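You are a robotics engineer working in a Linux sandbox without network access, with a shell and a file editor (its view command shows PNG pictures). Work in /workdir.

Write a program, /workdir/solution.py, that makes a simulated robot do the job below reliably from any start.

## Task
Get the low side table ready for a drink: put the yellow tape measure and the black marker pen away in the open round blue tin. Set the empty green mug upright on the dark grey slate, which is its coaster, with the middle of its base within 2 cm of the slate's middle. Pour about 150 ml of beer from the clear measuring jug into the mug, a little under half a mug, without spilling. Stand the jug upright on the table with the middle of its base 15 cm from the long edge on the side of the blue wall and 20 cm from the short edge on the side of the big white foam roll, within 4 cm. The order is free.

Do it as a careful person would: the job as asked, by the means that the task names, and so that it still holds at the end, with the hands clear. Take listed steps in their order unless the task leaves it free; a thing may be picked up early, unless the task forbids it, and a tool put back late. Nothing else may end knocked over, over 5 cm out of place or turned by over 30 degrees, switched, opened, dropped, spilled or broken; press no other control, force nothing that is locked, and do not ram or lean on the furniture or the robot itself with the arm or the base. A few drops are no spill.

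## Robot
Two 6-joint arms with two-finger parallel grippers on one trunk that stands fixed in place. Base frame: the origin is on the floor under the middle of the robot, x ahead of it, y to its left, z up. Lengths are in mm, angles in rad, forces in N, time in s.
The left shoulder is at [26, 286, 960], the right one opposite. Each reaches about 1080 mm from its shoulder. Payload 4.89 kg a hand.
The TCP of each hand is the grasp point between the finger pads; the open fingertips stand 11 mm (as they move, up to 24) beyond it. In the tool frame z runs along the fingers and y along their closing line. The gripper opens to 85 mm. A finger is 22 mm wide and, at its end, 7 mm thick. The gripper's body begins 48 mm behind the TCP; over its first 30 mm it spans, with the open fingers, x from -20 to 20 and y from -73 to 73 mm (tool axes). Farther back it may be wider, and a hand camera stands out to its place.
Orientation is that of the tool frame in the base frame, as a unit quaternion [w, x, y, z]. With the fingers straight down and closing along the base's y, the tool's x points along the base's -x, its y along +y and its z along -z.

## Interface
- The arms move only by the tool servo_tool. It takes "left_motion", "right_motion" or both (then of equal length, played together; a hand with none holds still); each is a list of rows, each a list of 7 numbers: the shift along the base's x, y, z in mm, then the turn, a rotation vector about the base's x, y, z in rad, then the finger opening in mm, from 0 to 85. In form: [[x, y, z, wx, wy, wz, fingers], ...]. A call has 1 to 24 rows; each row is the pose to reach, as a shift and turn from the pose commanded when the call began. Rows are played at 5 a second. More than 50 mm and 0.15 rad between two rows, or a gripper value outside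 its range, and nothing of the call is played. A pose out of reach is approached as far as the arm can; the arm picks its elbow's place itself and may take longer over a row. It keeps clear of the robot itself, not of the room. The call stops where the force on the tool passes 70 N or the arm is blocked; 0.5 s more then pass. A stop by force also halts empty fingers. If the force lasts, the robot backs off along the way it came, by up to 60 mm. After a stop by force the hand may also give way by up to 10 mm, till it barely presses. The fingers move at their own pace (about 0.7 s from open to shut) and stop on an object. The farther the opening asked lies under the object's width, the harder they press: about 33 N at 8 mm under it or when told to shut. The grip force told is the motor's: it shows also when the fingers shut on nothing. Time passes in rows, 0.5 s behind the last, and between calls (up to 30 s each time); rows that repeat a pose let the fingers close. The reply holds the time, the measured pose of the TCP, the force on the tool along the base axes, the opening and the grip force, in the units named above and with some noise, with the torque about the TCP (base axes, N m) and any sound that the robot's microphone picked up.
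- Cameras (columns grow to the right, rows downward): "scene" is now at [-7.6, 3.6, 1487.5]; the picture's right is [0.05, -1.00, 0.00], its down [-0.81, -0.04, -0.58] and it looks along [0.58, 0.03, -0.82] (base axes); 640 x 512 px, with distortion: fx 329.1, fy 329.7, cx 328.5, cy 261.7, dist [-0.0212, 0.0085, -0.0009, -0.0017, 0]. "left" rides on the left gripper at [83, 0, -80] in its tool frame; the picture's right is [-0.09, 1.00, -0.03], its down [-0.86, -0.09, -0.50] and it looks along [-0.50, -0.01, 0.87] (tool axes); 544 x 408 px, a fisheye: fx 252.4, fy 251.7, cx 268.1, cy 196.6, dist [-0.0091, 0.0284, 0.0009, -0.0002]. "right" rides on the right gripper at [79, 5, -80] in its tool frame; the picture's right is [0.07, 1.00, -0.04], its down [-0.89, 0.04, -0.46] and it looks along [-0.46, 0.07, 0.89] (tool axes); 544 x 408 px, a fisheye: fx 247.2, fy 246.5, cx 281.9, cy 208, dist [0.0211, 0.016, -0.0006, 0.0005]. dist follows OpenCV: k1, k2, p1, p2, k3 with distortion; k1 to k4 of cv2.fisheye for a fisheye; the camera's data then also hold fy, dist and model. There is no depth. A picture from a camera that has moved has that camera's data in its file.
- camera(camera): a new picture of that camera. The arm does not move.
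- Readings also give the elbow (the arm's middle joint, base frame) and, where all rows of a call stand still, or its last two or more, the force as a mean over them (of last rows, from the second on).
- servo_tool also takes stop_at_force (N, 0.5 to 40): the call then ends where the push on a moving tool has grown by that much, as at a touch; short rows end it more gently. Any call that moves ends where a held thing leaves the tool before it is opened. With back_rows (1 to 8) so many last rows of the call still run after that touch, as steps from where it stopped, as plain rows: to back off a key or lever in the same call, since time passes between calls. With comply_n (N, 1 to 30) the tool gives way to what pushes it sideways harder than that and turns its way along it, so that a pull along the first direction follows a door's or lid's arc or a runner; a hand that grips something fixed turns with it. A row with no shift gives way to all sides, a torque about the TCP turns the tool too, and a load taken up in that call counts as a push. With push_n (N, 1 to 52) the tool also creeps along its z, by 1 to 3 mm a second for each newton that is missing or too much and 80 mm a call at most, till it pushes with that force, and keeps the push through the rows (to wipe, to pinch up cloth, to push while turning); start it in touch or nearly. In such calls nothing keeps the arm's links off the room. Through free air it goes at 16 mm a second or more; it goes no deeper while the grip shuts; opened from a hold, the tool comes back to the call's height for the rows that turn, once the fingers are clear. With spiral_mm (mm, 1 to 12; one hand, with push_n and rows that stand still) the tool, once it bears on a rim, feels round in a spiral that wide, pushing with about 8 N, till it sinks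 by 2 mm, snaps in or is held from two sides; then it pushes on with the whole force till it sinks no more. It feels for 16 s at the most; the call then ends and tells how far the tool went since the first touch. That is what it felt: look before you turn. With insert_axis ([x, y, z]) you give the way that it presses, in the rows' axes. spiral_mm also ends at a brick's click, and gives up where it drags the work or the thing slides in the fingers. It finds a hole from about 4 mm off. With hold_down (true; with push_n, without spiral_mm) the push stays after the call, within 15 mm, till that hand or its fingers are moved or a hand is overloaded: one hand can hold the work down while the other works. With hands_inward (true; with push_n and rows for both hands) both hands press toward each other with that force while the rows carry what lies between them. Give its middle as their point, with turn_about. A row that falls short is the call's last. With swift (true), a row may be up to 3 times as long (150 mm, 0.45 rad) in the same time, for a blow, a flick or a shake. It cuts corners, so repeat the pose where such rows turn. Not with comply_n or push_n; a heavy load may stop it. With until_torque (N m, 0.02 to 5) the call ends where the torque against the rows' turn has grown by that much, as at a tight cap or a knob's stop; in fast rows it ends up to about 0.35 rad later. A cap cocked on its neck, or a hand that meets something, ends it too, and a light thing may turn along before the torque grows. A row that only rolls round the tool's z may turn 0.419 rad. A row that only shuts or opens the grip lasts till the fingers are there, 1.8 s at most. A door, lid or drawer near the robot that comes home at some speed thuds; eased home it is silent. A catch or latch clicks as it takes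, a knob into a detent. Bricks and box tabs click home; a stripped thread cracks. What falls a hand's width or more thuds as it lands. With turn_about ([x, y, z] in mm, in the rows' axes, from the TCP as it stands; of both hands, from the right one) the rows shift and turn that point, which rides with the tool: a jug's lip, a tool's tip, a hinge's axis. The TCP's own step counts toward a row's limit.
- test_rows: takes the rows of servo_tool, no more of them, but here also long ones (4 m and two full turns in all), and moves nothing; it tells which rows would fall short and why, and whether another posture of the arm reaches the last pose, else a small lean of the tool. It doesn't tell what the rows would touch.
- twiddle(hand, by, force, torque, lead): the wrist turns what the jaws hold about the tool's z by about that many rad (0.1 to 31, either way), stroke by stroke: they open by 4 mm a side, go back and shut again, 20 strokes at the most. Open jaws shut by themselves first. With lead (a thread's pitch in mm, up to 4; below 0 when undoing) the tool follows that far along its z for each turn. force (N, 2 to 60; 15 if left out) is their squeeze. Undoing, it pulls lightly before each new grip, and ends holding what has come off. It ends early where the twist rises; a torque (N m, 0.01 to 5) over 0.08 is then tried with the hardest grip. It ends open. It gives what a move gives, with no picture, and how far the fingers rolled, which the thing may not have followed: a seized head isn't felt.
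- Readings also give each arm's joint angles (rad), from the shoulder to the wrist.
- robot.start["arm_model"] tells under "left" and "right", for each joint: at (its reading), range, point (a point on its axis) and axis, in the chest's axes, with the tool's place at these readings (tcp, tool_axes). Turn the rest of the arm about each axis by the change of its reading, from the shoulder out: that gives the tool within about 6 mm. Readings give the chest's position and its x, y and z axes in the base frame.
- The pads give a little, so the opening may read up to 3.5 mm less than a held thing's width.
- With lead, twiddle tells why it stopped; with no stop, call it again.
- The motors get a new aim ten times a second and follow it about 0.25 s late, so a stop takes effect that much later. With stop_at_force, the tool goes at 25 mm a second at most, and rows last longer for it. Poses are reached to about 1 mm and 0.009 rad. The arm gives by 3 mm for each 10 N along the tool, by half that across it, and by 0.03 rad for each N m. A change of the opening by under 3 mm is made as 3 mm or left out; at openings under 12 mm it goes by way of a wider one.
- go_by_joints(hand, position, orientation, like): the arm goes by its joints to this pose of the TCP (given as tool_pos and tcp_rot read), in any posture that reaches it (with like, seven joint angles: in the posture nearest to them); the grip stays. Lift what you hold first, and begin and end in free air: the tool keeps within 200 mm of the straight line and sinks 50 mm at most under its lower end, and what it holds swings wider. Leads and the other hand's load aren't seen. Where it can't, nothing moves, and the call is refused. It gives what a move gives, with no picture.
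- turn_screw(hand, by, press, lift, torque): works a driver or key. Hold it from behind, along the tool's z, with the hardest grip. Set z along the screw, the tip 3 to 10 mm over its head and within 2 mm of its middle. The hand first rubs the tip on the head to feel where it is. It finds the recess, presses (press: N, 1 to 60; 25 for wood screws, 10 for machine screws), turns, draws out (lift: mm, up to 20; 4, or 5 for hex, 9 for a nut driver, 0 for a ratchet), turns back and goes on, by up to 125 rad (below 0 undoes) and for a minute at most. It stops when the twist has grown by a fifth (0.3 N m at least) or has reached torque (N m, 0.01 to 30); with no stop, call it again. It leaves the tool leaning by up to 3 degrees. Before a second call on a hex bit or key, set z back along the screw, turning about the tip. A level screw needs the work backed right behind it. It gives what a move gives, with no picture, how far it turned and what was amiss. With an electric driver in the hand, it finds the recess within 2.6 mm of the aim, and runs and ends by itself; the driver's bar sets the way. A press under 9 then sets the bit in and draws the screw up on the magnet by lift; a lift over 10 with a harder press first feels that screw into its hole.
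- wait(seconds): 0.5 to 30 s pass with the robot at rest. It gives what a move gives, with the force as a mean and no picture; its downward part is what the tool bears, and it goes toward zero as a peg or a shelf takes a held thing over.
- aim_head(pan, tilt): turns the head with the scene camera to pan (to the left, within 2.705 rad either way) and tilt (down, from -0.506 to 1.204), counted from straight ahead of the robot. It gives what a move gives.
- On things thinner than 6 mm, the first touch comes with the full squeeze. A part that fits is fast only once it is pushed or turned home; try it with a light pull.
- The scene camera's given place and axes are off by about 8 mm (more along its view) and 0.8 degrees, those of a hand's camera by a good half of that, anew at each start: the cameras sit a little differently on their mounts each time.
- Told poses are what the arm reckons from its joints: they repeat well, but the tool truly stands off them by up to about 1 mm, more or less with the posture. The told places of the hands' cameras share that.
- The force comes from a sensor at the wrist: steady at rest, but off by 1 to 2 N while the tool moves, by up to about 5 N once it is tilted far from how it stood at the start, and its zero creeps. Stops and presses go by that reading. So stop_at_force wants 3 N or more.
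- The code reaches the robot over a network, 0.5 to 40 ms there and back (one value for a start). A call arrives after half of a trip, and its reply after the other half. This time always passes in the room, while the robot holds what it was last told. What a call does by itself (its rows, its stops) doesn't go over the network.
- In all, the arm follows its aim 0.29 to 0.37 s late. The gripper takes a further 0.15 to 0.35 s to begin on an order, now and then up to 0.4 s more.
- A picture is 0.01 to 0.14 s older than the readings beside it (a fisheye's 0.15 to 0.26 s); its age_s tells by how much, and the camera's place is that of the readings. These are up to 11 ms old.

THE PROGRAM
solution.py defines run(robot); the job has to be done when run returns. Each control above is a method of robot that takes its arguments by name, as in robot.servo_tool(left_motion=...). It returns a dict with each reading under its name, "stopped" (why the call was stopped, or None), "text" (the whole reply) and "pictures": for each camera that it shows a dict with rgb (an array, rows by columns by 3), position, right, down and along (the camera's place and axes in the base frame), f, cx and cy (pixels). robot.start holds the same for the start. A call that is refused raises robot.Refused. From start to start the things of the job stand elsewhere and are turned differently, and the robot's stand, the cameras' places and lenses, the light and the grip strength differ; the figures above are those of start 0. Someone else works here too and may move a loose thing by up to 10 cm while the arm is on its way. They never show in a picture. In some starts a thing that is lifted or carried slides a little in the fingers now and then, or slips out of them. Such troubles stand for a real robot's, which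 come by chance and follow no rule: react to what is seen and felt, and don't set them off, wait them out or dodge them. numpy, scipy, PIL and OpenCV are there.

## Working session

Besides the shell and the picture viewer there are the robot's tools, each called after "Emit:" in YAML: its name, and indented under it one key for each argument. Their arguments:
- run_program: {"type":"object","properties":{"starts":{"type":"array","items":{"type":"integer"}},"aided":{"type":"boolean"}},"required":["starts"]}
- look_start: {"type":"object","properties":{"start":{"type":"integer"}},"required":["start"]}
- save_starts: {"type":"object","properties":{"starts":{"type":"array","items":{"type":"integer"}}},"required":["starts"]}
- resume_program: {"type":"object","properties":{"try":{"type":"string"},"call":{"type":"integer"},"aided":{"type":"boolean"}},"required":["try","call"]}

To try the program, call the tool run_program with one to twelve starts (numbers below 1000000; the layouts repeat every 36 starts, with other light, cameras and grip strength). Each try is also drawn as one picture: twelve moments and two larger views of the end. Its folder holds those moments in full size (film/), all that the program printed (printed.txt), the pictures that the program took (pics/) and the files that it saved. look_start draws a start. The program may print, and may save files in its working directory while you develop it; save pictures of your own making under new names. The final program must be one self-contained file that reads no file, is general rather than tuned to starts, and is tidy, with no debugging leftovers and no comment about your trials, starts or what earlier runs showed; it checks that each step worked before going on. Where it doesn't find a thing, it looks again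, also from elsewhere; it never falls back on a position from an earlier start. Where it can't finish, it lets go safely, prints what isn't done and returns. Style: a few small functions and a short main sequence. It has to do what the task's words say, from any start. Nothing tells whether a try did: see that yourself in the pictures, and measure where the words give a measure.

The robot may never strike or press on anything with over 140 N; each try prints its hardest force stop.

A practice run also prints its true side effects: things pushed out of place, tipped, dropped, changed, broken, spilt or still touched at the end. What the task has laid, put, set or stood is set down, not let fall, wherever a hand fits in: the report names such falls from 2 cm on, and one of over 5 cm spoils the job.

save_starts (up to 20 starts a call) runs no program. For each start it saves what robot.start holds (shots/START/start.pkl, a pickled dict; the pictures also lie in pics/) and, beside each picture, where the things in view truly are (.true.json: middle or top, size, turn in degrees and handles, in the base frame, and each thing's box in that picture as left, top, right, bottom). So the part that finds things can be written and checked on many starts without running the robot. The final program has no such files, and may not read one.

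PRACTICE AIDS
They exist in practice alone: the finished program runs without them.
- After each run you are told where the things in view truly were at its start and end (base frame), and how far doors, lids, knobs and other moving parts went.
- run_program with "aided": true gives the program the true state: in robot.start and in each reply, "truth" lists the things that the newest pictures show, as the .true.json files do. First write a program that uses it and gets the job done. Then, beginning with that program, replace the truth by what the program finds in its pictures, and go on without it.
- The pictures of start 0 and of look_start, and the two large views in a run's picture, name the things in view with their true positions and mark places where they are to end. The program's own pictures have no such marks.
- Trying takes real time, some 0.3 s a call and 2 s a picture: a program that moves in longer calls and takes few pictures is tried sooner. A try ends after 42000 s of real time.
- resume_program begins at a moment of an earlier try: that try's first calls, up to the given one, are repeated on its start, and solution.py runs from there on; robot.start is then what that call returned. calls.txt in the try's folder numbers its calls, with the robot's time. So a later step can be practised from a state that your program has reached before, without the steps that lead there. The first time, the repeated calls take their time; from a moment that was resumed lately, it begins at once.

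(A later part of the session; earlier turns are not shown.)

Emit:
run_program:
  starts: [34,12,137,200,301,402,503,604]
  aided: true

```text
start 34: the program ran to its end; ended at 633 s after 386 calls; force stops 0; side effects: none; picture: runs/017_start34/film.png
truly, at the start (base frame, mm): tape measure middle [479.0, 301.0, 482.0], turned -60.0 degrees; biscuit tin middle [817.0, 251.0, 487.0], turned 6.0 degrees; marker pen middle [610.0, -49.0, 453.0], turned 6.0 degrees; mug middle [698.0, 22.0, 492.0], turned 6.0 degrees; slate top [573.0, 164.0, 454.0], turned -92.0 degrees; measuring jug middle [869.0, -41.0, 517.0], turned 98.0 degrees; low side table top [755.0, 174.0, 445.0], turned 6.0 degrees; plastic strip coil middle [664.0, 395.0, 481.0], turned 11.0 degrees; dark cabinet left door middle [725.0, 715.0, 831.0], turned to 0.0 degrees (shut 0.0, open 100.0); torch button middle [491.0, 459.0, 482.0], slid to -0.0 (shut 0.0, open 2.0); orange torch middle [493.0, 452.0, 464.0], turned 104.0 degrees; tape measure lock middle [457.0, 340.0, 485.0], slid to 0.1 (shut 0.0, open 8.0); marker cap middle [618.0, -96.0, 453.0], turned 6.0 degrees; lid middle [876.0, 458.0, 461.0], turned 6.0 degrees; slate middle [573.0, 164.0, 449.0], turned -92.0 degrees
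truly, at the end (base frame, mm): tape measure middle [791.0, 252.0, 486.0], turned -91.0 degrees; biscuit tin middle [817.0, 251.0, 487.0], turned 6.0 degrees; mug middle [557.0, 163.0, 501.0], turned -172.0 degrees; slate top [573.0, 164.0, 454.0], turned -92.0 degrees; measuring jug middle [905.0, 12.0, 517.0], turned -78.0 degrees; low side table top [755.0, 174.0, 445.0], turned 6.0 degrees
truly, parts that move: dark cabinet left door turns from 0 (shut) to 100 (open) degrees: 0 at the start, 0 to 0 on the way, 0 at the end; torch button slides from 0 (shut) to 2 (open) mm: -0 at the start, -0 to -0 on the way, -0 at the end; tape measure lock slides from 0 (shut) to 8 (open) mm: 0.1 at the start, 0.1 to 0.1 on the way, 0.1 at the end; tool case lid turns from 0 (shut) to 105 (open) degrees: -0 at the start, -0 to -0 on the way, -0 at the end; dark cabinet right door turns from 0 (shut) to 100 (open) degrees: 0 at the start, 0 to 0 on the way, 0 at the end; measuring tape slides from 0 (shut) to 204 (open) mm: -0 at the start, -0 to -0 on the way, -0 at the end; kitchen spray trigger turns from 0 (shut) to 19 (open) degrees: -0 at the start, -0 to -0 on the way, -0 at the end
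48.9 locate 370 tape measure 1.12 [477.1 309.  444.5] [-7.9  2.3 -0.5 -1.2]
115.4 PICK mug left lean 0 w 6.3; 134.8 SET [-0.4  0.2  0.5] w 6.3
221.1 PICK marker pen left lean 0 w 14.7; 235.6 SET [ 0.2 -0.6  0.5] w 14.7
303.9 PICK tape measure left lean 0 w 38.0; 317.5 SET [1.1 0.4 3.9] w 38.0
level 49.5 level 49.75 ml 354 dz 1.4
421.6 PICK jug right lean 4 w 3.1; 442.4 SET [1.2 0.2 1. ] w 3.1
474.9 PICK jug right lean 4 w 3.1; 480.4 TIP 52.9 68.0 side -75
480.4 slide [ 0.5 -0.4  0.5] [-0.6  0.1  0.2] tilt 1.0 0
484.4 slide [0.7 0.9 2.3] [-1.9  1.5  0.4] tilt 51.3 50
488.5 slide [1.5 2.1 1.4] [-0.2  0.7 -1.9] tilt 64.3 64
494.5 slide [-1.3 -3.3 -0.9] [ 0.  -0.3  2.6] tilt 0.6 1
502.8 SET [ 0.4 -0.6  1.2] w 3.1
level 31.75 level 31.25 ml 210 dz 0.0
done: set mug on slate
done: put pen away
done: put tape away
done: pour beer
done: stand jug aside
done: make way

start 12: the program ran to its end; ended at 1651 s after 761 calls; force stops 0; side effects: tape measure was dropped, not set down; tape measure was let fall 11 cm into its place; picture: runs/017_start12/film.png
truly, at the start (base frame, mm): tape measure middle [636.0, 220.0, 474.0], turned 179.0 degrees; biscuit tin middle [800.0, 125.0, 479.0], turned -3.0 degrees; marker pen middle [548.0, -138.0, 445.0], turned -3.0 degrees; mug middle [684.0, -269.0, 484.0], turned -3.0 degrees; slate top [550.0, 87.0, 446.0], turned 169.0 degrees; measuring jug middle [763.0, -77.0, 509.0], turned 18.0 degrees; low side table top [727.0, 59.0, 437.0], turned -3.0 degrees; dark cabinet left door middle [783.0, 598.0, 824.0], turned to 0.0 degrees (shut 0.0, open 100.0); tape measure lock middle [681.0, 219.0, 477.0], slid to 0.1 (shut 0.0, open 8.0); plastic strip coil middle [677.0, 309.0, 477.0], turned 48.0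 degrees; torch button middle [520.0, 355.0, 474.0], slid to -0.0 (shut 0.0, open 2.0); packing foam roll middle [512.0, -592.0, 438.0], turned -3.0 degrees; marker cap middle [548.0, -186.0, 446.0], turned -3.0 degrees; orange torch middle [524.0, 349.0, 457.0], turned 122.0 degrees
truly, at the end (base frame, mm): tape measure middle [839.0, 127.0, 470.0], turned 83.0 degrees; biscuit tin middle [800.0, 125.0, 479.0], turned -3.0 degrees; mug middle [534.0, 82.0, 493.0], turned -170.0 degrees; slate top [550.0, 87.0, 446.0], turned 169.0 degrees; measuring jug middle [861.0, -103.0, 509.0], turned 19.0 degrees; low side table top [727.0, 59.0, 437.0], turned -3.0 degrees
truly, parts that move: dark cabinet left door turns from 0 (shut) to 100 (open) degrees: 0 at the start, 0 to 0 on the way, 0 at the end; tape measure lock slides from 0 (shut) to 8 (open) mm: 0.1 at the start, 0.1 to 0.7 on the way, 0.7 at the end; torch button slides from 0 (shut) to 2 (open) mm: -0 at the start, -0 to -0 on the way, -0 at the end; tool case lid turns from 0 (shut) to 105 (open) degrees: -0 at the start, -0 to -0 on the way, -0 at the end; kitchen spray trigger turns from 0 (shut) to 19 (open) degrees: -0 at the start, -0 to -0 on the way, -0 at the end; dark cabinet right door turns from 0 (shut) to 100 (open) degrees: 0 at the start, 0 to 0 on the way, 0 at the end; measuring tape slides from 0 (shut) to 204 (open) mm: -0 at the start, -0 to -0 on the way, -0 at the end
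rs
372.9 locate 130 tape measure 0.35 None 
422.3 locate 370 marker pen 0.70 None 
422.3 locate 370 tape measure 1.20 [832.2 119.  440.5] [ -8.8   5.7  -0.5 -63.6]
458.6 locate 130 tape measure 1.11 [836.  116.2 440.5] [-11.1   1.7  -0.5 -93.5]
level 49.25 level 48.25 ml 347 dz 0.7
533.6 PICK jug right lean 4 w 4.0; 545.4 TIP 53.2 68.4 side -75
545.4 slide [-0.2  2.8 -0.6] [-0.5  0.2 -1.8] tilt 0.6 0
549.4 slide [2.  0.7 2.5] [-0.8  0.6 -0.9] tilt 52.4 52
553.5 slide [-1.3 -0.   0.1] [0.  0.  0.2] tilt 65.6 65
559.7 slide [-0.2 -1.6 -0.9] [-0.9  0.2  2.1] tilt 1.1 1
571.9 SET [ 0.1  0.6 -0.4] w 4.0
level 30.25 level 29.5 ml 198 dz 0.0
686.1 locate 370 marker pen 0.66 None 
686.1 locate 370 tape measure 1.18 [832.2 119.8 439. ] [ -8.    5.9  -2.  -73.7]
761.2 locate 370 marker pen 0.68 None 
761.2 locate 370 tape measure 1.20 [832.4 120.3 440.5] [ -7.5   5.7  -0.5 -71.1]
put_pen_away: the marker pen is not to be seen
848.0 locate 370 marker pen 0.72 None 
848.0 locate 370 tape measure 1.20 [831.3 119.4 442. ] [ -8.5   6.8   1.  -63.6]
919.0 locate 370 marker pen 0.64 None 
919.0 locate 370 tape measure 1.19 [831.6 120.1 442. ] [ -7.8   6.5   1.  -71.1]
put_pen_away: the marker pen is not to be seen
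1007.8 locate 370 marker pen 0.65 None 
1007.8 locate 370 tape measure 1.19 [830.9 118.9 442. ] [ -9.1   7.1   1.  -71.1]
1080.7 locate 370 marker pen 0.73 None 
1080.7 locate 370 tape measure 1.20 [830.3 119.1 442. ] [ -8.9   7.6   1.  -63.6]
put_pen_away: the marker pen is not to be seen
1168.2 locate 370 marker pen 0.67 None 
1168.2 locate 370 tape measure 1.20 [831.4 119.5 442. ] [ -8.3   6.7   1.  -71.1]
1241.5 locate 370 marker pen 0.66 None 
1241.5 locate 370 tape measure 1.18 [830.9 118.9 440.5] [ -9.1   7.1  -0.5 -73.7]
put_pen_away: the marker pen is not to be seen
1331.4 locate 370 marker pen 0.73 None 
1331.4 locate 370 tape measure 1.20 [831.5 118.9 440.5] [ -9.    6.5  -0.5 -63.6]
1405.9 locate 370 marker pen 0.68 None 
1405.9 locate 370 tape measure 1.19 [830.4 119.3 442. ] [ -8.7   7.6   1.  -68.6]
put_pen_away: the marker pen is not to be seen
1495.2 locate 370 marker pen 0.65 None 
1495.2 locate 370 tape measure 1.18 [831.3 119.2 440.5] [ -8.7   6.7  -0.5 -68.3]
1570.3 locate 370 marker pen 0.71 None 
1570.3 locate 370 tape measure 1.20 [831.3 119.4 442. ] [ -8.5   6.8   1.  -66.2]
put_pen_away: the marker pen is not to be seen
done: set mug on slate
NOT DONE: put pen away
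done: put tape away
done: pour beer
done: stand jug aside
done: make way

start 137: the program ran to its end; ended at 1707 s after 826 calls; force stops 1, the hardest at 70 N; side effects: tape measure on the floor; picture: runs/017_start137/film.png
truly, at the start (base frame, mm): tape measure middle [636.0, 230.0, 481.0], turned -156.0 degrees; biscuit tin middle [837.0, 210.0, 486.0], turned 5.0 degrees; marker pen middle [624.0, -85.0, 452.0], turned 5.0 degrees; mug middle [632.0, -204.0, 491.0], turned 5.0 degrees; slate top [587.0, 83.0, 453.0], turned 178.0 degrees; measuring jug middle [832.0, -56.0, 516.0], turned 114.0 degrees; low side table top [773.0, 134.0, 444.0], turned 5.0 degrees; marker cap middle [630.0, -133.0, 452.0], turned 5.0 degrees; packing foam roll middle [650.0, -541.0, 435.0], turned 5.0 degrees; plastic strip coil middle [701.0, 397.0, 480.0], turned 19.0 degrees
truly, at the end (base frame, mm): tape measure middle [395.0, 312.0, 23.0], turned -49.0 degrees; biscuit tin middle [837.0, 210.0, 486.0], turned 5.0 degrees; marker pen middle [855.0, 218.0, 456.0], turned 5.0 degrees; mug middle [571.0, 82.0, 500.0], turned -173.0 degrees; slate top [587.0, 83.0, 453.0], turned 178.0 degrees; measuring jug middle [902.0, -23.0, 516.0], turned -153.0 degrees; low side table top [773.0, 134.0, 444.0], turned 5.0 degrees
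truly, parts that move: torch button slides from 0 (shut) to 2 (open) mm: -0 at the start, -0 to -0 on the way, -0 at the end; tape measure lock slides from 0 (shut) to 8 (open) mm: 0.1 at the start, 0.1 to 1.7 on the way, 1.7 at the end; tool case lid turns from 0 (shut) to 105 (open) degrees: -0 at the start, -0 to -0 on the way, -0 at the end; dark cabinet left door turns from 0 (shut) to 100 (open) degrees: 0 at the start, 0 to 0 on the way, 0 at the end; dark cabinet right door turns from 0 (shut) to 100 (open) degrees: 0 at the start, 0 to 0 on the way, 0 at the end; measuring tape slides from 0 (shut) to 204 (open) mm: -0 at the start, -0 to -0 on the way, -0 at the end; kitchen spray trigger turns from 0 (shut) to 19 (open) degrees: -0 at the start, -0 to -0 on the way, -0 at the end
he tool; the commanded pose is now the measured one
put_tape_away: the tape measure has left the fingers
373.1 PICK tape measure left lean 0 w 37.9;    stop 375.9 stopped in row 10 (left hand): the held thing left the tool; the commanded pose is now the measured one
put_tape_away: the tape measure has left the fingers
415.7 PICK tape measure left lean 0 w 37.9;    stop 418.4 stopped in row 10 (left hand): the held thing left the tool; the commanded pose is now the measured one
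put_tape_away: the tape measure has left the fingers
458.0 PICK tape measure left lean 0 w 37.9;    stop 464.8 stopped in row 16 (left hand): the force on the tool passed its limit at 70 N (the readings are from after the stop); the commanded pose is now the measured one
put_tape_away: stopped in row 16 (left hand): the force on the tool passed its limit at 70 N (the readings are from after the stop); the commanded pose is now the measured one
put_tape_away: the tape measure has left the fingers
489.6 locate 130 tape measure 0.21 None 
539.3 locate 370 tape measure 0.16 None 
put_tape_away: the tape measure is not to be seen
level 48.25 level 51.5 ml 356 dz -0.7
633.0 PICK jug right lean 4 w 4.1; 646.3 TIP 52.8 67.9 side -15
646.3 slide [-1.9 -0.5 -2.6] [-0.4 -0.1  0.6] tilt 0.2 0
650.4 slide [ 0.8  0.1 -0. ] [0.1 0.3 0.6] tilt 52.3 52
654.5 slide [-0.   1.7  1.8] [ 0.3  0.2 -2. ] tilt 65.1 65
660.7 slide [-0.7 -1.2 -1.4] [-1.7  0.6  1.9] tilt 1.7 2
677.1 SET [ 0.2 -0.   2. ] w 3.2
level 31.0 level 32.0 ml 210 dz 0.0
818.6 locate 370 tape measure 0.17 None 
885.9 locate 370 jug 0.47 None 
885.9 locate 370 tape measure 0.16 None 
put_tape_away: the tape measure is not to be seen
972.0 locate 370 tape measure 0.18 None 
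1037.4 locate 370 tape measure 0.17 None 
put_tape_away: the tape measure is not to be seen
1115.7 locate 370 tape measure 0.17 None 
1187.8 locate 370 tape measure 0.17 None 
put_tape_away: the tape measure is not to be seen
1267.5 locate 370 jug 0.45 None 
1267.5 locate 370 tape measure 0.16 None 
1340.7 locate 370 tape measure 0.17 None 
put_tape_away: the tape measure is not to be seen
1429.2 locate 370 tape measure 0.17 None 
1492.8 locate 370 tape measure 0.16 None 
put_tape_away: the tape measure is not to be seen
1579.8 locate 370 tape measure 0.17 None 
1653.0 locate 370 tape measure 0.15 None 
put_tape_away: the tape measure is not to be seen
done: set mug on slate
done: put pen away
NOT DONE: put tape away
done: pour beer
done: stand jug aside
done: make way

start 200: the program ran to its end; ended at 701 s after 425 calls; force stops 0; side effects: none; picture: runs/017_start200/film.png
truly, at the start (base frame, mm): tape measure middle [469.0, 320.0, 481.0], turned -61.0 degrees; biscuit tin middle [803.0, 251.0, 486.0], turned 6.0 degrees; marker pen middle [596.0, -49.0, 452.0], turned 6.0 degrees; mug middle [597.0, -178.0, 491.0], turned 6.0 degrees; slate top [564.0, 131.0, 453.0], turned 63.0 degrees; measuring jug middle [806.0, -20.0, 516.0], turned 6.0 degrees; low side table top [741.0, 174.0, 444.0], turned 6.0 degrees; plastic strip coil middle [656.0, 389.0, 486.0], turned 59.0 degrees; dark cabinet left door middle [711.0, 714.0, 830.0], turned to 0.0 degrees (shut 0.0, open 100.0); packing foam roll middle [632.0, -503.0, 430.0], turned 6.0 degrees; lid middle [861.0, 458.0, 461.0], turned 6.0 degrees; torch button middle [500.0, 419.0, 481.0], slid to -0.0 (shut 0.0, open 2.0); spray head middle [865.0, -535.0, 396.0], turned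 -158.0 degrees; bottle cap middle [806.0, -587.0, 503.0], turned 30.0 degrees; orange torch middle [503.0, 413.0, 463.0], turned 117.0 degrees; marker cap middle [603.0, -97.0, 452.0], turned 6.0 degrees
truly, at the end (base frame, mm): tape measure middle [775.0, 251.0, 485.0], turned -91.0 degrees; biscuit tin middle [803.0, 251.0, 486.0], turned 6.0 degrees; mug middle [550.0, 126.0, 500.0], turned -162.0 degrees; measuring jug middle [896.0, 16.0, 516.0], turned -53.0 degrees; low side table top [741.0, 174.0, 444.0], turned 6.0 degrees
truly, parts that move: dark cabinet left door turns from 0 (shut) to 100 (open) degrees: 0 at the start, 0 to 0 on the way, 0 at the end; torch button slides from 0 (shut) to 2 (open) mm: -0 at the start, -0 to -0 on the way, -0 at the end; tape measure lock slides from 0 (shut) to 8 (open) mm: 0.1 at the start, 0.1 to 0.1 on the way, 0.1 at the end; tool case lid turns from 0 (shut) to 105 (open) degrees: -0 at the start, -0 to -0 on the way, -0 at the end; dark cabinet right door turns from 0 (shut) to 100 (open) degrees: 0 at the start, 0 to 0 on the way, 0 at the end; measuring tape slides from 0 (shut) to 204 (open) mm: -0 at the start, -0 to -0 on the way, -0 at the end
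49.7 locate 370 tape measure 1.04 [463.9 326.5 444.5] [-8.2 -1.3  0.5 -0.2]
127.1 PICK mug right lean 0 w 6.5; 147.2 SET [ 0.5 -0.1  4.9] w 5.8
240.1 PICK marker pen left lean 0 w 14.8; 254.7 SET [ 0.4 -0.2  0.5] w 14.8
326.8 PICK tape measure left lean 0 w 38.2; 340.7 SET [0.2 0.2 4.2] w 38.2
level 48.0 level 50.0 ml 349 dz 2.1
443.4 PICK jug right lean 4 w 4.0; pour_beer: the jug has slipped in the fingers
450.6 SET [ 0.7  0.5 30.8] w 3.2
level 47.75 level 50.5 ml 350 dz 2.1
537.6 PICK jug right lean 4 w 4.0; 543.5 TIP 53.1 68.3 side -25
543.5 slide [-1.8  0.7  0.4] [-0.8 -0.  -1. ] tilt 0.9 0
547.7 slide [0.8 0.8 4.9] [-1.5  1.4 -0.8] tilt 51.7 51
551.8 slide [ 1.1 -1.2  0.8] [-0.1  0.5  1. ] tilt 65.1 65
558.1 slide [-0.1 -1.2 -2.8] [-0.7 -0.2  1.6] tilt 0.5 1
565.8 SET [0.  0.7 0.6] w 3.6
level 30.25 level 30.0 ml 200 dz -1.4
done: set mug on slate
done: put pen away
done: put tape away
done: pour beer
done: stand jug aside
done: make way

start 301: the program ran to its end; ended at 620 s after 368 calls; force stops 0; side effects: none; picture: runs/017_start301/film.png
truly, at the start (base frame, mm): tape measure middle [651.0, 203.0, 474.0], turned 4.0 degrees; biscuit tin middle [851.0, 129.0, 479.0], turned 0.0 degrees; marker pen middle [614.0, -148.0, 445.0], turned 0.0 degrees; mug middle [695.0, -263.0, 484.0], turned 0.0 degrees; slate top [654.0, 39.0, 446.0], turned -104.0 degrees; measuring jug middle [856.0, -209.0, 509.0], turned 86.0 degrees; low side table top [781.0, 59.0, 437.0], turned 0.0 degrees; tape measure lock middle [607.0, 201.0, 477.0], slid to 0.1 (shut 0.0, open 8.0); plastic strip coil middle [725.0, 328.0, 474.0], turned 5.0 degrees; marker cap middle [617.0, -196.0, 445.0], turned 0.0 degrees; dark cabinet left door middle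 [806.0, 600.0, 823.0], turned to 0.0 degrees (shut 0.0, open 100.0); torch button middle [580.0, 316.0, 474.0], slid to -0.0 (shut 0.0, open 2.0); packing foam roll middle [604.0, -604.0, 447.0], turned 0.0 degrees; slate middle [654.0, 39.0, 441.0], turned -104.0 degrees
truly, at the end (base frame, mm): tape measure middle [820.0, 124.0, 478.0], turned -87.0 degrees; biscuit tin middle [851.0, 129.0, 479.0], turned 0.0 degrees; mug middle [636.0, 39.0, 493.0], turned -178.0 degrees; slate top [654.0, 39.0, 446.0], turned -104.0 degrees; measuring jug middle [893.0, -100.0, 509.0], turned 178.0 degrees; low side table top [781.0, 59.0, 437.0], turned 0.0 degrees
truly, parts that move: tape measure lock slides from 0 (shut) to 8 (open) mm: 0.1 at the start, 0.1 to 0.1 on the way, 0.1 at the end; dark cabinet left door turns from 0 (shut) to 100 (open) degrees: 0 at the start, 0 to 0 on the way, 0 at the end; torch button slides from 0 (shut) to 2 (open) mm: -0 at the start, -0 to -0 on the way, -0 at the end; measuring tape slides from 0 (shut) to 204 (open) mm: -0 at the start, -0 to -0 on the way, -0 at the end; tool case lid turns from 0 (shut) to 105 (open) degrees: -0 at the start, -0 to -0 on the way, -0 at the end; dark cabinet right door turns from 0 (shut) to 100 (open) degrees: 0 at the start, 0 to 0 on the way, 0 at the end; kitchen spray trigger turns from 0 (shut) to 19 (open) degrees: -0 at the start, -0 to -0 on the way, -0 at the end
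116.0 PICK mug right lean 0 w 6.5; 136.1 SET [0.4 0.3 0.9] w 6.5
233.6 PICK marker pen left lean 0 w 14.8; 248.2 SET [-0.3 -0.2  0.5] w 14.8
315.0 PICK tape measure left lean 0 w 38.1; 332.1 SET [-0.6  0.1  1.3] w 38.1
level 48.75 level 50.75 ml 355 dz 0.0
439.1 PICK jug right lean 4 w 4.1; 455.4 TIP 52.9 68.0 side -75
455.4 slide [-2.  2.  1.] [-0.6 -0.1 -2.2] tilt 0.9 0
459.5 slide [1.1 1.1 1.3] [-0.5  0.5 -0.7] tilt 51.9 52
463.7 slide [ 0.6 -0.2  1.1] [ 0.   0.4 -0.4] tilt 64.8 65
469.9 slide [-0.4 -0.2 -0.8] [-0.7 -0.1  0.6] tilt 0.9 1
483.3 SET [0.6 0.2 1.7] w 4.1
level 31.0 level 31.25 ml 208 dz 0.0
done: set mug on slate
done: put pen away
done: put tape away
done: pour beer
done: stand jug aside
done: make way

start 402: the program ran to its end; ended at 733 s after 446 calls; force stops 0; side effects: none; picture: runs/017_start402/film.png
truly, at the start (base frame, mm): tape measure middle [532.0, 206.0, 486.0], turned -93.0 degrees; biscuit tin middle [825.0, 161.0, 491.0], turned 3.0 degrees; marker pen middle [600.0, -125.0, 457.0], turned 3.0 degrees; mug middle [777.0, -223.0, 496.0], turned 3.0 degrees; slate top [545.0, 32.0, 458.0], turned -89.0 degrees; measuring jug middle [746.0, -41.0, 521.0], turned 6.0 degrees; low side table top [758.0, 88.0, 449.0], turned 3.0 degrees; tape measure lock middle [534.0, 250.0, 489.0], slid to 0.1 (shut 0.0, open 8.0); packing foam roll middle [609.0, -581.0, 437.0], turned 3.0 degrees; torch button middle [560.0, 367.0, 486.0], slid to -0.0 (shut 0.0, open 2.0); plastic strip coil middle [697.0, 333.0, 486.0], turned 17.0 degrees; orange torch middle [560.0, 360.0, 469.0], turned 87.0 degrees; bottle cap middle [777.0, -675.0, 509.0], turned 27.0 degrees; spray head middle [839.0, -627.0, 401.0],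 turned -162.0 degrees; marker cap middle [605.0, -174.0, 458.0], turned 3.0 degrees; slate middle [545.0, 32.0, 453.0], turned -89.0 degrees
truly, at the end (base frame, mm): tape measure middle [798.0, 159.0, 490.0], turned -93.0 degrees; biscuit tin middle [825.0, 161.0, 491.0], turned 3.0 degrees; mug middle [526.0, 29.0, 505.0], turned -173.0 degrees; measuring jug middle [911.0, -70.0, 521.0], turned -26.0 degrees; low side table top [758.0, 88.0, 449.0], turned 3.0 degrees
truly, parts that move: tape measure lock slides from 0 (shut) to 8 (open) mm: 0.1 at the start, 0.1 to 0.1 on the way, 0.1 at the end; torch button slides from 0 (shut) to 2 (open) mm: -0 at the start, -0 to -0 on the way, -0 at the end; dark cabinet left door turns from 0 (shut) to 100 (open) degrees: 0 at the start, 0 to 0 on the way, 0 at the end; tool case lid turns from 0 (shut) to 105 (open) degrees: -0 at the start, -0 to -0 on the way, -0 at the end; kitchen spray trigger turns from 0 (shut) to 19 (open) degrees: -0 at the start, -0 to -0 on the way, -0 at the end; dark cabinet right door turns from 0 (shut) to 100 (open) degrees: 0 at the start, 0 to 0 on the way, 0 at the end; measuring tape slides from 0 (shut) to 204 (open) mm: -0 at the start, -0 to -0 on the way, -0 at the end
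48.5 locate 370 tape measure 1.19 [528.4 213.  447.5] [  -6.8   -4.    -1.5 -179.7]
113.5 PICK mug right lean 0 w 6.4; 141.8 SET [-1.1 -0.3  2.4] w 6.1
237.3 PICK marker pen left lean 0 w 14.8; 255.5 SET [-0.1  0.3  0.3] w 14.8
put_tape_away: the tape measure has been moved
372.1 PICK tape measure left lean 0 w 38.0; 385.6 SET [0.1 0.1 0.6] w 38.0
level 52.0 level 47.75 ml 356 dz 0.0
488.5 PICK jug right lean 4 w 3.5; 494.1 TIP 52.8 67.9 side -15
494.1 slide [ -0.   -1.6 -28. ] [-1.7  0.5  1.3] tilt 1.8 2
pour_beer: the jug has slid too far in the fingers
501.7 SET [-0.1  0.2  6.1] w 3.2
level 49.0 level 49.25 ml 350 dz 2.8
572.2 PICK jug right lean 4 w 3.2; 577.7 TIP 53.1 67.9 side -15
577.7 slide [ 0.3 -1.5  1.7] [-0.7  0.4  0.7] tilt 1.2 0
581.9 slide [-1.2 -1.8  0.6] [-0.2 -0.3  1.4] tilt 53.1 53
585.8 slide [0.4 0.3 0.3] [-0.1  0.6 -0.6] tilt 64.5 64
592.1 slide [2.2 3.5 4.1] [-2.5  2.1 -1.5] tilt 2.9 3
599.8 SET [0.4 0.7 8.3] w 3.2
level 31.75 level 30.75 ml 209 dz 1.4
done: set mug on slate
done: put pen away
done: put tape away
done: pour beer
done: stand jug aside
done: make way

start 503: the program ran to its end; ended at 668 s after 393 calls; force stops 0; side effects: none; picture: runs/017_start503/film.png
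truly, at the start (base frame, mm): tape measure middle [447.0, 252.0, 470.0], turned -38.0 degrees; biscuit tin middle [773.0, 195.0, 476.0], turned 6.0 degrees; marker pen middle [568.0, -106.0, 441.0], turned 6.0 degrees; mug middle [835.0, -183.0, 481.0], turned 6.0 degrees; slate top [464.0, 65.0, 442.0], turned -66.0 degrees; measuring jug middle [770.0, -50.0, 506.0], turned 16.0 degrees; low side table top [711.0, 118.0, 433.0], turned 6.0 degrees; plastic strip coil middle [605.0, 375.0, 472.0], turned -22.0 degrees; torch button middle [514.0, 356.0, 471.0], slid to -0.0 (shut 0.0, open 2.0); orange torch middle [516.0, 349.0, 453.0], turned 102.0 degrees; tape measure lock middle [412.0, 279.0, 473.0], slid to 0.1 (shut 0.0, open 8.0); dark cabinet left door middle [677.0, 658.0, 820.0], turned to 0.0 degrees (shut 0.0, open 100.0); packing foam roll middle [608.0, -560.0, 440.0], turned 6.0 degrees; marker cap middle [576.0, -154.0, 442.0], turned 7.0 degrees; slate middle [464.0, 65.0, 438.0], turned -66.0 degrees
truly, at the end (base frame, mm): tape measure middle [744.0, 199.0, 474.0], turned -98.0 degrees; biscuit tin middle [773.0, 195.0, 476.0], turned 6.0 degrees; mug middle [449.0, 64.0, 490.0], turned -170.0 degrees; measuring jug middle [872.0, -28.0, 506.0], turned -14.0 degrees; low side table top [711.0, 118.0, 433.0], turned 6.0 degrees
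truly, parts that move: torch button slides from 0 (shut) to 2 (open) mm: -0 at the start, -0 to -0 on the way, -0 at the end; tape measure lock slides from 0 (shut) to 8 (open) mm: 0.1 at the start, 0.1 to 0.1 on the way, 0.1 at the end; dark cabinet left door turns from 0 (shut) to 100 (open) degrees: 0 at the start, 0 to 0 on the way, 0 at the end; tool case lid turns from 0 (shut) to 105 (open) degrees: -0 at the start, -0 to -0 on the way, -0 at the end; kitchen spray trigger turns from 0 (shut) to 19 (open) degrees: -0 at the start, -0 to -0 on the way, -0 at the end; dark cabinet right door turns from 0 (shut) to 100 (open) degrees: 0 at the start, 0 to 0 on the way, 0 at the end; measuring tape slides from 0 (shut) to 204 (open) mm: -0 at the start, -0 to -0 on the way, -0 at the end
124.8 PICK mug right lean 0 w 6.4; 153.0 SET [0.2 1.3 5.7] w 6.4
245.8 PICK marker pen left lean 0 w 14.8;    stop 247.8 stopped in row 7 (left hand): the held thing left the tool; the commanded pose is now the measured one
put_pen_away: the marker pen has left the fingers
305.8 PICK marker pen left lean 0 w 14.8; 320.8 SET [0.3 0.1 0.2] w 14.8
391.1 PICK tape measure left lean 0 w 37.9; 405.5 SET [0.4 0.2 0.8] w 37.9
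level 48.25 level 50.0 ml 350 dz 1.4
508.3 PICK jug right lean 4 w 4.1; 514.6 TIP 53.1 68.2 side -15
514.6 slide [-0.1 -0.2 -4.5] [-1.1  0.2  0.3] tilt 1.2 0
518.6 slide [-0.8 -1.2  0.5] [0.1 0.1 0.6] tilt 52.8 53
522.8 slide [0.4 2.6 0.9] [ 0.5  0.2 -2. ] tilt 65.3 65
529.0 slide [ 0.9 -2.8 -3.4] [-1.3  0.5  2.7] tilt 1.2 1
537.2 SET [-0.1  0.1  1.5] w 2.8
level 30.0 level 31.75 ml 206 dz 0.7
done: set mug on slate
done: put pen away
done: put tape away
done: pour beer
done: stand jug aside
done: make way

start 604: the program ran to its end; ended at 589 s after 359 calls; force stops 0; side effects: none; picture: runs/017_start604/film.png
truly, at the start (base frame, mm): tape measure middle [480.0, 34.0, 469.0], turned -48.0 degrees; biscuit tin middle [775.0, 42.0, 474.0], turned -2.0 degrees; marker pen middle [526.0, -224.0, 440.0], turned -2.0 degrees; mug middle [653.0, -354.0, 479.0], turned -2.0 degrees; slate top [492.0, -91.0, 441.0], turned 3.0 degrees; measuring jug middle [741.0, -195.0, 504.0], turned -14.0 degrees; low side table top [702.0, -25.0, 432.0], turned -2.0 degrees; tape measure lock middle [450.0, 66.0, 472.0], slid to 0.1 (shut 0.0, open 8.0); marker cap middle [526.0, -272.0, 440.0], turned -2.0 degrees; packing foam roll middle [494.0, -679.0, 448.0], turned -2.0 degrees; plastic strip coil middle [633.0, 253.0, 469.0], turned 35.0 degrees; slate middle [492.0, -91.0, 436.0], turned 3.0 degrees; torch button middle [472.0, 298.0, 469.0], slid to -0.0 (shut 0.0, open 2.0)
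truly, at the end (base frame, mm): tape measure middle [750.0, 35.0, 473.0], turned -78.0 degrees; biscuit tin middle [775.0, 42.0, 474.0], turned -2.0 degrees; marker pen middle [793.0, 48.0, 444.0], turned -2.0 degrees; mug middle [477.0, -93.0, 488.0], turned 180.0 degrees; slate top [492.0, -91.0, 441.0], turned 3.0 degrees; measuring jug middle [838.0, -192.0, 504.0], turned -15.0 degrees; low side table top [702.0, -25.0, 432.0], turned -2.0 degrees
truly, parts that move: tape measure lock slides from 0 (shut) to 8 (open) mm: 0.1 at the start, 0.1 to 0.1 on the way, 0.1 at the end; torch button slides from 0 (shut) to 2 (open) mm: -0 at the start, -0 to -0 on the way, -0 at the end; dark cabinet left door turns from 0 (shut) to 100 (open) degrees: 0 at the start, 0 to 0 on the way, 0 at the end; tool case lid turns from 0 (shut) to 105 (open) degrees: -0 at the start, -0 to -0 on the way, -0 at the end; kitchen spray trigger turns from 0 (shut) to 19 (open) degrees: -0 at the start, -0 to -0 on the way, -0 at the end; dark cabinet right door turns from 0 (shut) to 100 (open) degrees: 0 at the start, 0 to 0 on the way, 0 at the end; measuring tape slides from 0 (shut) to 204 (open) mm: -0 at the start, -0 to -0 on the way, -0 at the end
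116.1 PICK mug right lean 0 w 6.4; 135.8 SET [-0.2 -0.   0.7] w 6.4
218.0 PICK marker pen left lean 0 w 14.8; 236.2 SET [ 0.8  0.1 -0.7] w 14.8
306.9 PICK tape measure left lean 0 w 38.0; 320.4 SET [0.6 0.6 5.3] w 38.0
level 49.25 level 48.75 ml 349 dz 0.0
420.6 PICK jug right lean 4 w 3.2; 426.1 TIP 53.1 68.3 side -15
426.1 slide [ 1.8 -1.3 -4.3] [-0.8  0.   0.8] tilt 0.9 0
430.3 slide [-0.7 -0.9  0.3] [-0.  -0.1  0.2] tilt 52.9 53
434.4 slide [1.2 1.  1.5] [ 0.3  0.3 -1. ] tilt 65.3 65
440.7 slide [-0.9  0.  -1.9] [-0.4 -0.2  0.6] tilt 0.7 1
448.4 SET [-0.5 -0.2 -0.8] w 3.2
level 29.5 level 29.75 ml 196 dz 0.0
done: set mug on slate
done: put pen away
done: put tape away
done: pour beer
done: stand jug aside
done: make way
```

```bash
cd /workdir && cat build.sh ed.py dbg.py wet.py dry.py && wc -l parts/* && cat parts/geo* parts/view* parts/find*
```

```text
#!/bin/bash
cd /workdir; cat parts/{geo,view,find,arm,shapes,look,handle,pour,job}.py "$@" > solution.py
python3 - <<'P'
import dis,builtins,types
src=open('solution.py').read(); c=compile(src,'s','exec'); M={}; exec(c,M)
def walk(c):
    for i in dis.get_instructions(c):
        if i.opname=='LOAD_GLOBAL' and i.argval not in M and not hasattr(builtins,i.argval): print('UNDEFINED',i.argval,c.co_name)
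    for k in c.co_consts:
        if isinstance(k,types.CodeType): walk(k)
walk(c)
P
def rep(f,a,b):
    p=f'/workdir/parts/{f}.py'; s=open(p).read(); assert s.count(a)==1,(f,a,s.count(a)); open(p,'w').write(s.replace(a,b))
def fun(f,name,new):
    import re
    p=f'/workdir/parts/{f}.py'; s=open(p).read(); m=re.search(r'^( *)def %s\(.*?(?=\n\n+ {0,%d}\S|\n*\Z)'%(name,len(re.search(r'^( *)def %s\('%name,s,re.M)[1])),s,re.M|re.S)
    open(p,'w').write(s[:m.start()]+new.strip('\n')+s[m.end():] if new else s[:m.start()].rstrip('\n')+s[m.end():])


import pickle, time
np.set_printoptions(precision=1, suppress=True)
REC, TR, NAMES = [], {}, {'tin': 'biscuit tin', 'jug': 'measuring jug'}
_View = View
class View(_View):
    def __init__(self, picture, tool, width, mount=np.eye(4)):
        _View.__init__(self, picture, tool, width, mount); self.args = picture, tool, width, mount
_read = Arm.read
def read(self, reply):
    TR.update({t['name'] + ('_top' if 'top' in t else ''): t for t in reply.get('truth', [])}); TR['t'] = reply['time']
    if reply.get('stopped') and 'as was asked' not in reply['stopped']: print('   stop', reply['time'], reply['stopped'][:200])
    return _read(self, reply)
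Arm.read = read
def tpose(name):
    t = TR.get(NAMES.get(name, name))
    return t and stand([*t['centre'][:2], t['foot_top_z'][0]], rad(t['yaw'] + 90 * (name == 'marker pen'))) @ shift({'mug': -19, 'jug': -14.5, 'marker pen': -3}.get(name, 0))
def terr(name, pose):
    T = tpose(name)
    return '' if T is None or pose is None else np.r_[spot(inv(T) @ pose), np.degrees(heading(inv(T) @ pose))]
_locate, _confirm, _follow, _run, _pick, _set, _tip = locate, confirm, follow_slide, run, pick, set_down, tip
def locate(views, room, thing, around, span):
    s = _locate(views, room, thing, around, span)
    REC.append(('locate', thing.name, [v.args for v in views], around, span, tpose(thing.name), thing.pose, room.table))
    if thing.pose is None or tpose(thing.name) is None or norm(terr(thing.name, thing.pose)[:2]) > 7: print(TR['t'], 'locate', span, thing.name, '%.2f' % s, None if thing.pose is None else spot(thing.pose), terr(thing.name, thing.pose))
def confirm(view, thing):
    REC.append(('confirm', thing.name, [view.args], thing.pose, 120, tpose(thing.name), None, None))
    return _confirm(view, thing)
def follow_slide(arm):
    g = arm.grip; look = arm.look
    def rec(settle):
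        v = look(settle); REC.append(('study', 'jug', [v.args], arm.pose @ inv(g), 0, tpose('jug'), tpose('mug'), None)); return v
    arm.look = rec
    try: _follow(arm)
    finally:
        del arm.look
        d = g @ inv(arm.grip); print(TR['t'], 'slide', spot(inv(JUG_LIP) @ d @ JUG_LIP), np.degrees(rotvec(d)), 'tilt %.1f' % np.degrees(np.arccos((arm.pose @ inv(arm.grip))[2, 2])), TR.get('measuring jug', {}).get('tilt'))
_check = check_hold
def check_hold(arm):
    look = arm.look
    def rec():
        v = look(); REC.append(('hold', arm.load.name, [v.args], arm.pose @ inv(arm.grip), 0, tpose(arm.load.name), None, None)); return v
    arm.look = rec
    try: _check(arm)
    finally: del arm.look
_level, _beer = beer_level, beer_in_jug
def beer_level(view, jug):
    REC.append(('level', 'jug', [view.args], jug, 0, tpose('jug'), None, None)); l = _level(view, jug); print('level', l, end=' '); return l
def beer_in_jug(room):
    b = _beer(room); print('ml %.0f' % b, 'dz %.1f' % (REC[-1][3][2, 3] - room.table[2, 3])); return b - FAKE[0]
def pick(room, thing, arm, grip):
    v = _pick(room, thing, arm, grip); print(TR['t'], 'PICK', thing.name, arm.hand, 'lean %.0f' % np.degrees(np.arccos(-grip[2, 2])), 'w', arm.width, end='; '); return v
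def set_down(room, arm, goal):
    f = arm.fingers
    def rec(o): print(TR['t'], 'SET', spot(arm.pose @ inv(arm.grip)) - spot(goal), 'w', arm.width); f(o)
    arm.fingers = rec
    try: _set(room, arm, goal)
    finally: del arm.fingers
FAKE = [0]
def tip(arm, mug, first, last):
    print(TR['t'], 'TIP %.1f %.1f side %.0f' % (first, last, np.degrees(heading(inv(arm.table) @ mug))))
    if DRY: FAKE[0] += 150
    _tip(arm, mug, *((15, 22) if DRY else (first, last)))
def run(robot):
    try: _run(robot)
    finally: pickle.dump((REC, TR), open('rec.pkl', 'wb'))
DRY = False
DRY = True
  134 parts/arm.py
   55 parts/find.py
  118 parts/geo.py
  130 parts/handle.py
   87 parts/job.py
  111 parts/look.py
  121 parts/pour.py
   91 parts/shapes.py
   67 parts/view.py
  914 total
"""Readies the side table for a drink: mug onto its coaster, pen and tape into the tin, beer poured, jug stood aside.

Poses are 4 x 4 matrices in the base frame, lengths are in mm, and flat outlines are arrays of x + iy.
"""
from collections import namedtuple
from itertools import combinations, product

import cv2
import numpy as np
from scipy.optimize import brentq, least_squares
from scipy.spatial import KDTree
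from scipy.spatial.transform import Rotation

inv, norm, rad = np.linalg.inv, np.linalg.norm, np.radians

SERVING = 150
JUG_PLACE = 150, 200
GAPS = 20, 12, 6
STREAM_DEPTH = 10.8


class Trouble(Exception):
    """A step did not work."""


# ---------------------------------------------------------------- geometry

def shift(x=0.0, y=0.0, z=0.0):
    pose = np.eye(4)
    pose[:3, 3] = x, y, z
    return pose


def turn(x=0.0, y=0.0, z=0.0):
    pose = np.eye(4)
    pose[:3, :3] = cv2.Rodrigues(np.array([x, y, z], float))[0]
    return pose


def rotvec(pose):
    return Rotation.from_matrix(pose[:3, :3]).as_rotvec()


def spot(pose):
    return pose[:3, 3]


def heading(pose):
    return np.arctan2(pose[1, 0], pose[0, 0])


def stand(point, yaw=0.0):
    return shift(*point) @ turn(z=yaw)


def hold(point, yaw=0.0, lean=0.0):
    """Tool pose with the fingers down and closing across yaw; a lean tips them toward yaw."""
    return stand(point, yaw) @ turn(y=np.pi - lean)


def apply(pose, points):
    return np.asarray(points, float) @ pose[:3, :3].T + pose[:3, 3]


def apart(a, b):
    """Level distance between two poses."""
    return norm(spot(a)[:2] - spot(b)[:2])


def raised(pose, ground, height):
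    """The pose, lifted to at least that height over the ground."""
    return shift(z=max(0, spot(ground)[2] + height - spot(pose)[2])) @ pose


def ease(count):
    """So many steps up to 1, beginning and ending slowly."""
    return (1 - np.cos(np.pi * np.arange(1, count + 1) / count)) / 2


def line(a, b, pace=1.0, long_way=False):
    """Eased poses from a to b, turning about the vertical the short or the long way round."""
    quat = Rotation.from_matrix((b @ inv(a))[:3, :3]).as_quat()
    twist = np.angle(complex(quat[3], quat[2]) ** 2)
    swing = rotvec(turn(z=-twist) @ b @ inv(a))
    twist -= long_way * np.copysign(2 * np.pi, twist)
    way = spot(b) - spot(a)
    count = int(max(norm(way) / 30, (abs(twist) + norm(swing)) / 0.088) / pace) + 1
    return [stand(spot(a) + t * way, t * twist) @ turn(*t * swing) @ shift(*-spot(a)) @ a for t in ease(count)]


def circle(radius):
    return radius * np.exp(2j * np.pi * np.arange(96) / 96)


def box(length, width):
    corners = np.array([1, -1, -1, 1, 1]) * length / 2 + np.array([1j, 1j, -1j, -1j, 1j]) * width / 2
    return np.concatenate([np.linspace(a, b, int(abs(b - a) / 2) + 1, endpoint=False) for a, b in zip(corners, corners[1:])])


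def walls(*parts):
    """Points on upright walls, each given as outline, bottom and top."""
    return np.array([(p.real, p.imag, z) for outline, bottom, top in parts for p in outline[::2] for z in range(top, bottom - 1, -8)])


def hand_parts(width):
    """Corners of the convex parts of a gripper, in the tool frame."""
    inner, tip = width / 2, 24.5 - 13 * (width / 85) ** 3
    pad = [(12, inner - 1, tip), (12, inner + 9, tip), (12, inner - 1, tip - 38), (14, inner + 17, tip - 38)]
    link = [(20, inner - 2, tip - 38), (16, inner + 30, tip - 42), (16, 68 + width / 14, -63), (20, 4, -68), (20, 60, -78)]
    body = [(20, 30, -48), (38, 40, -78)]
    mirrored = [[(i * x, j * y, z) for x, y, z in part for i in (-1, 1)] for part in (pad, link) for j in (-1, 1)]
    return mirrored + [[(i * x, j * y, z) for x, y, z in body for i in (-1, 1) for j in (-1, 1)]]


def hand_points(width):
    """Points all over a gripper and its camera, in the tool frame."""
    parts = hand_parts(width) + [list(product((40, 108), (-28, 28), (-70, -110)))]
    return np.concatenate([np.linspace(a, b, 4) for part in parts for a, b in combinations(part, 2)])

# ---------------------------------------------------------------- pictures

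class View:
    """A fisheye picture, with the camera's pose and the pixels that the own hand leaves free."""

    def __init__(self, picture, tool, width, mount=np.eye(4)):
        self.rgb = cv2.GaussianBlur(np.asarray(picture["rgb"], np.float32), (0, 0), 0.7)
        self.pose = shift(*picture["position"])
        self.pose[:3, :3] = np.array([picture["right"], picture["down"], picture["along"]]).T
        self.pose = self.pose @ mount
        self.lens = np.array([[picture["f"], 0, picture["cx"]], [0, picture["fy"], picture["cy"]], [0, 0, 1]])
        self.dist = np.array(picture["dist"], float)
        rows, columns = np.indices(self.rgb.shape[:2])
        self.free = np.float32(np.hypot(columns - picture["cx"], rows - picture["cy"]) < 0.475 * rows.shape[1])
        for part in hand_parts(width):
            cv2.fillConvexPoly(self.free, cv2.convexHull(np.int32(self.pixels(apply(tool, part)))), 0)
        self.free = cv2.erode(self.free, np.ones((7, 7)))

    def pixels(self, points):
        local = apply(inv(self.pose), points)
        across = np.hypot(local[..., 0], local[..., 1]) + 1e-9
        angle = np.arctan2(across, local[..., 2])
        scale = angle * np.polyval([*self.dist[::-1], 1], angle ** 2) / across
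        return local[..., :2] * scale[..., None] * self.lens.diagonal()[:2] + self.lens[:2, 2]

    def rays(self, pixels):
        """Unit rays in the camera's own axes."""
        flat = cv2.fisheye.undistortPoints(np.array(pixels, float).reshape(-1, 1, 2), self.lens, self.dist)[:, 0]
        rays = np.c_[flat, np.ones(len(flat))]
        return rays / norm(rays, axis=1)[:, None]

    def sample(self, points):
        """Colours at a two-dimensional array of points, and how far each is in view."""
        pixels = np.float32(self.pixels(points))
        return tuple(cv2.remap(image, pixels, None, cv2.INTER_LINEAR) for image in (self.rgb, self.free))


def calibrate(views):
    """The correction of a camera's mount that makes the rays to matching features meet."""
    sift, contrast = cv2.SIFT_create(contrastThreshold=0.02), cv2.createCLAHE(3.0, (4, 4))
    features = [sift.detectAndCompute(contrast.apply(np.uint8(16 * np.sqrt(0.99 * view.rgb.mean(2)))), np.uint8(view.free))
                for view in views]
    pairs = []
    for (a, (keys_a, marks_a)), (b, (keys_b, marks_b)) in combinations(zip(views, features), 2):
        matches = [best for best, second in cv2.BFMatcher().knnMatch(marks_a, marks_b, k=2) if best.distance < 0.75 * second.distance]
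        if matches:
            pairs.append((a.pose, a.rays([keys_a[m.queryIdx].pt for m in matches]),
                          b.pose, b.rays([keys_b[m.trainIdx].pt for m in matches])))

    def mount(x):
        return shift(*4 * x[:3]) @ turn(*0.008 * x[3:])

    def misses(x):
        result = [0.3 * x]
        for a, rays_a, b, rays_b in pairs:
            a, b = a @ mount(x), b @ mount(x)
            rays_a, rays_b, base = rays_a @ a[:3, :3].T, rays_b @ b[:3, :3].T, spot(b) - spot(a)
            across_a, across_b = np.cross(base, rays_a), np.cross(base, rays_b)
            result.append(250 * (across_a * rays_b).sum(1) / np.hypot(norm(across_a, axis=1), norm(across_b, axis=1)))
        return np.concatenate(result)

    x = np.zeros(6)
    for pixels in (3, 1, 0.4):
        x = least_squares(misses, x, loss="cauchy", f_scale=pixels).x
    return mount(x)



def edges(rgb, step=1):
    """The doubled direction of the edge at each pixel, as a complex number that is small where there is none."""
    dy, dx = np.gradient(cv2.GaussianBlur(np.sqrt(rgb), (0, 0), 0.8), axis=(0, 1))
    return ((dy - 1j * dx) ** 2).sum(2) / ((dx * dx + dy * dy).sum(2) + 0.025 * step)


def plan_view(views, frame, cells, step, colour):
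    """A colour's share, or else the edges, on a plane, averaged over the views."""
    y, x = (np.indices((2 * cells + 1,) * 2) - cells) * step
    points, total, seen = apply(frame, np.dstack([x, y, 0 * x])), 0j, 0.1 * len(views)
    for view in views:
        rgb, free = view.sample(points)
        free = cv2.erode(free, np.ones((5, 5)))
        field = np.clip(colour(*cv2.split(rgb + 4)), 0, 1) if colour else edges(rgb, step)
        total, seen = total + free * field, seen + free
    return cv2.GaussianBlur(np.float32(np.dstack([total.real / seen, total.imag / seen])), (0, 0), 1.0)


def search(views, cues, around, span, swing, step):
    """Score and pose of the best match of the cues within span mm and swing rad of a pose."""
    radius = int(max(np.abs(points).max() for _, points, _, _ in cues) / step) + 2
    cells, turns = int(span / step), int(swing * radius / 2)
    yaws, scores = np.linspace(-swing, swing, 2 * turns + 1), 0
    for height, points, colour, weight in cues:
        field = plan_view(views, around @ shift(z=height), cells + radius, step, colour)
        layers = []
        for turned in np.outer(np.exp(1j * yaws), points):
            along = np.roll(turned, 1) - np.roll(turned, -1)
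            template = np.zeros((2 * radius + 1,) * 2, np.complex64)
            np.add.at(template, tuple(np.int32(np.round([turned.imag / step, turned.real / step])) + radius),
                      weight / len(points) * (1 if colour else along / along.conj()))
            layers.append(cv2.matchTemplate(field, np.dstack([template.real, template.imag]), cv2.TM_CCORR))
        scores = scores + np.array(layers)
    i, y, x = np.unravel_index(scores.argmax(), scores.shape)
    return scores.max(), around @ stand([(x - cells) * step, (y - cells) * step, 0], yaws[i])


def best(matches):
    return max(matches, key=lambda match: match[0])


def refine(views, cues, pose, nudges, step, swing):
    """Like a short search, but also off the plane: follows the nudges as long as the match gets clearly better."""
    def nearby(around):
        return search(views, cues, around, 3 * step, swing, step)

    score, pose = nearby(pose)
    for _ in range(12):
        better, nudged = best(nearby(pose @ way) for nudge in nudges for way in (nudge, inv(nudge)))
        if better < score + 0.004:
            break
        score, pose = better, nudged
    return score, pose
```

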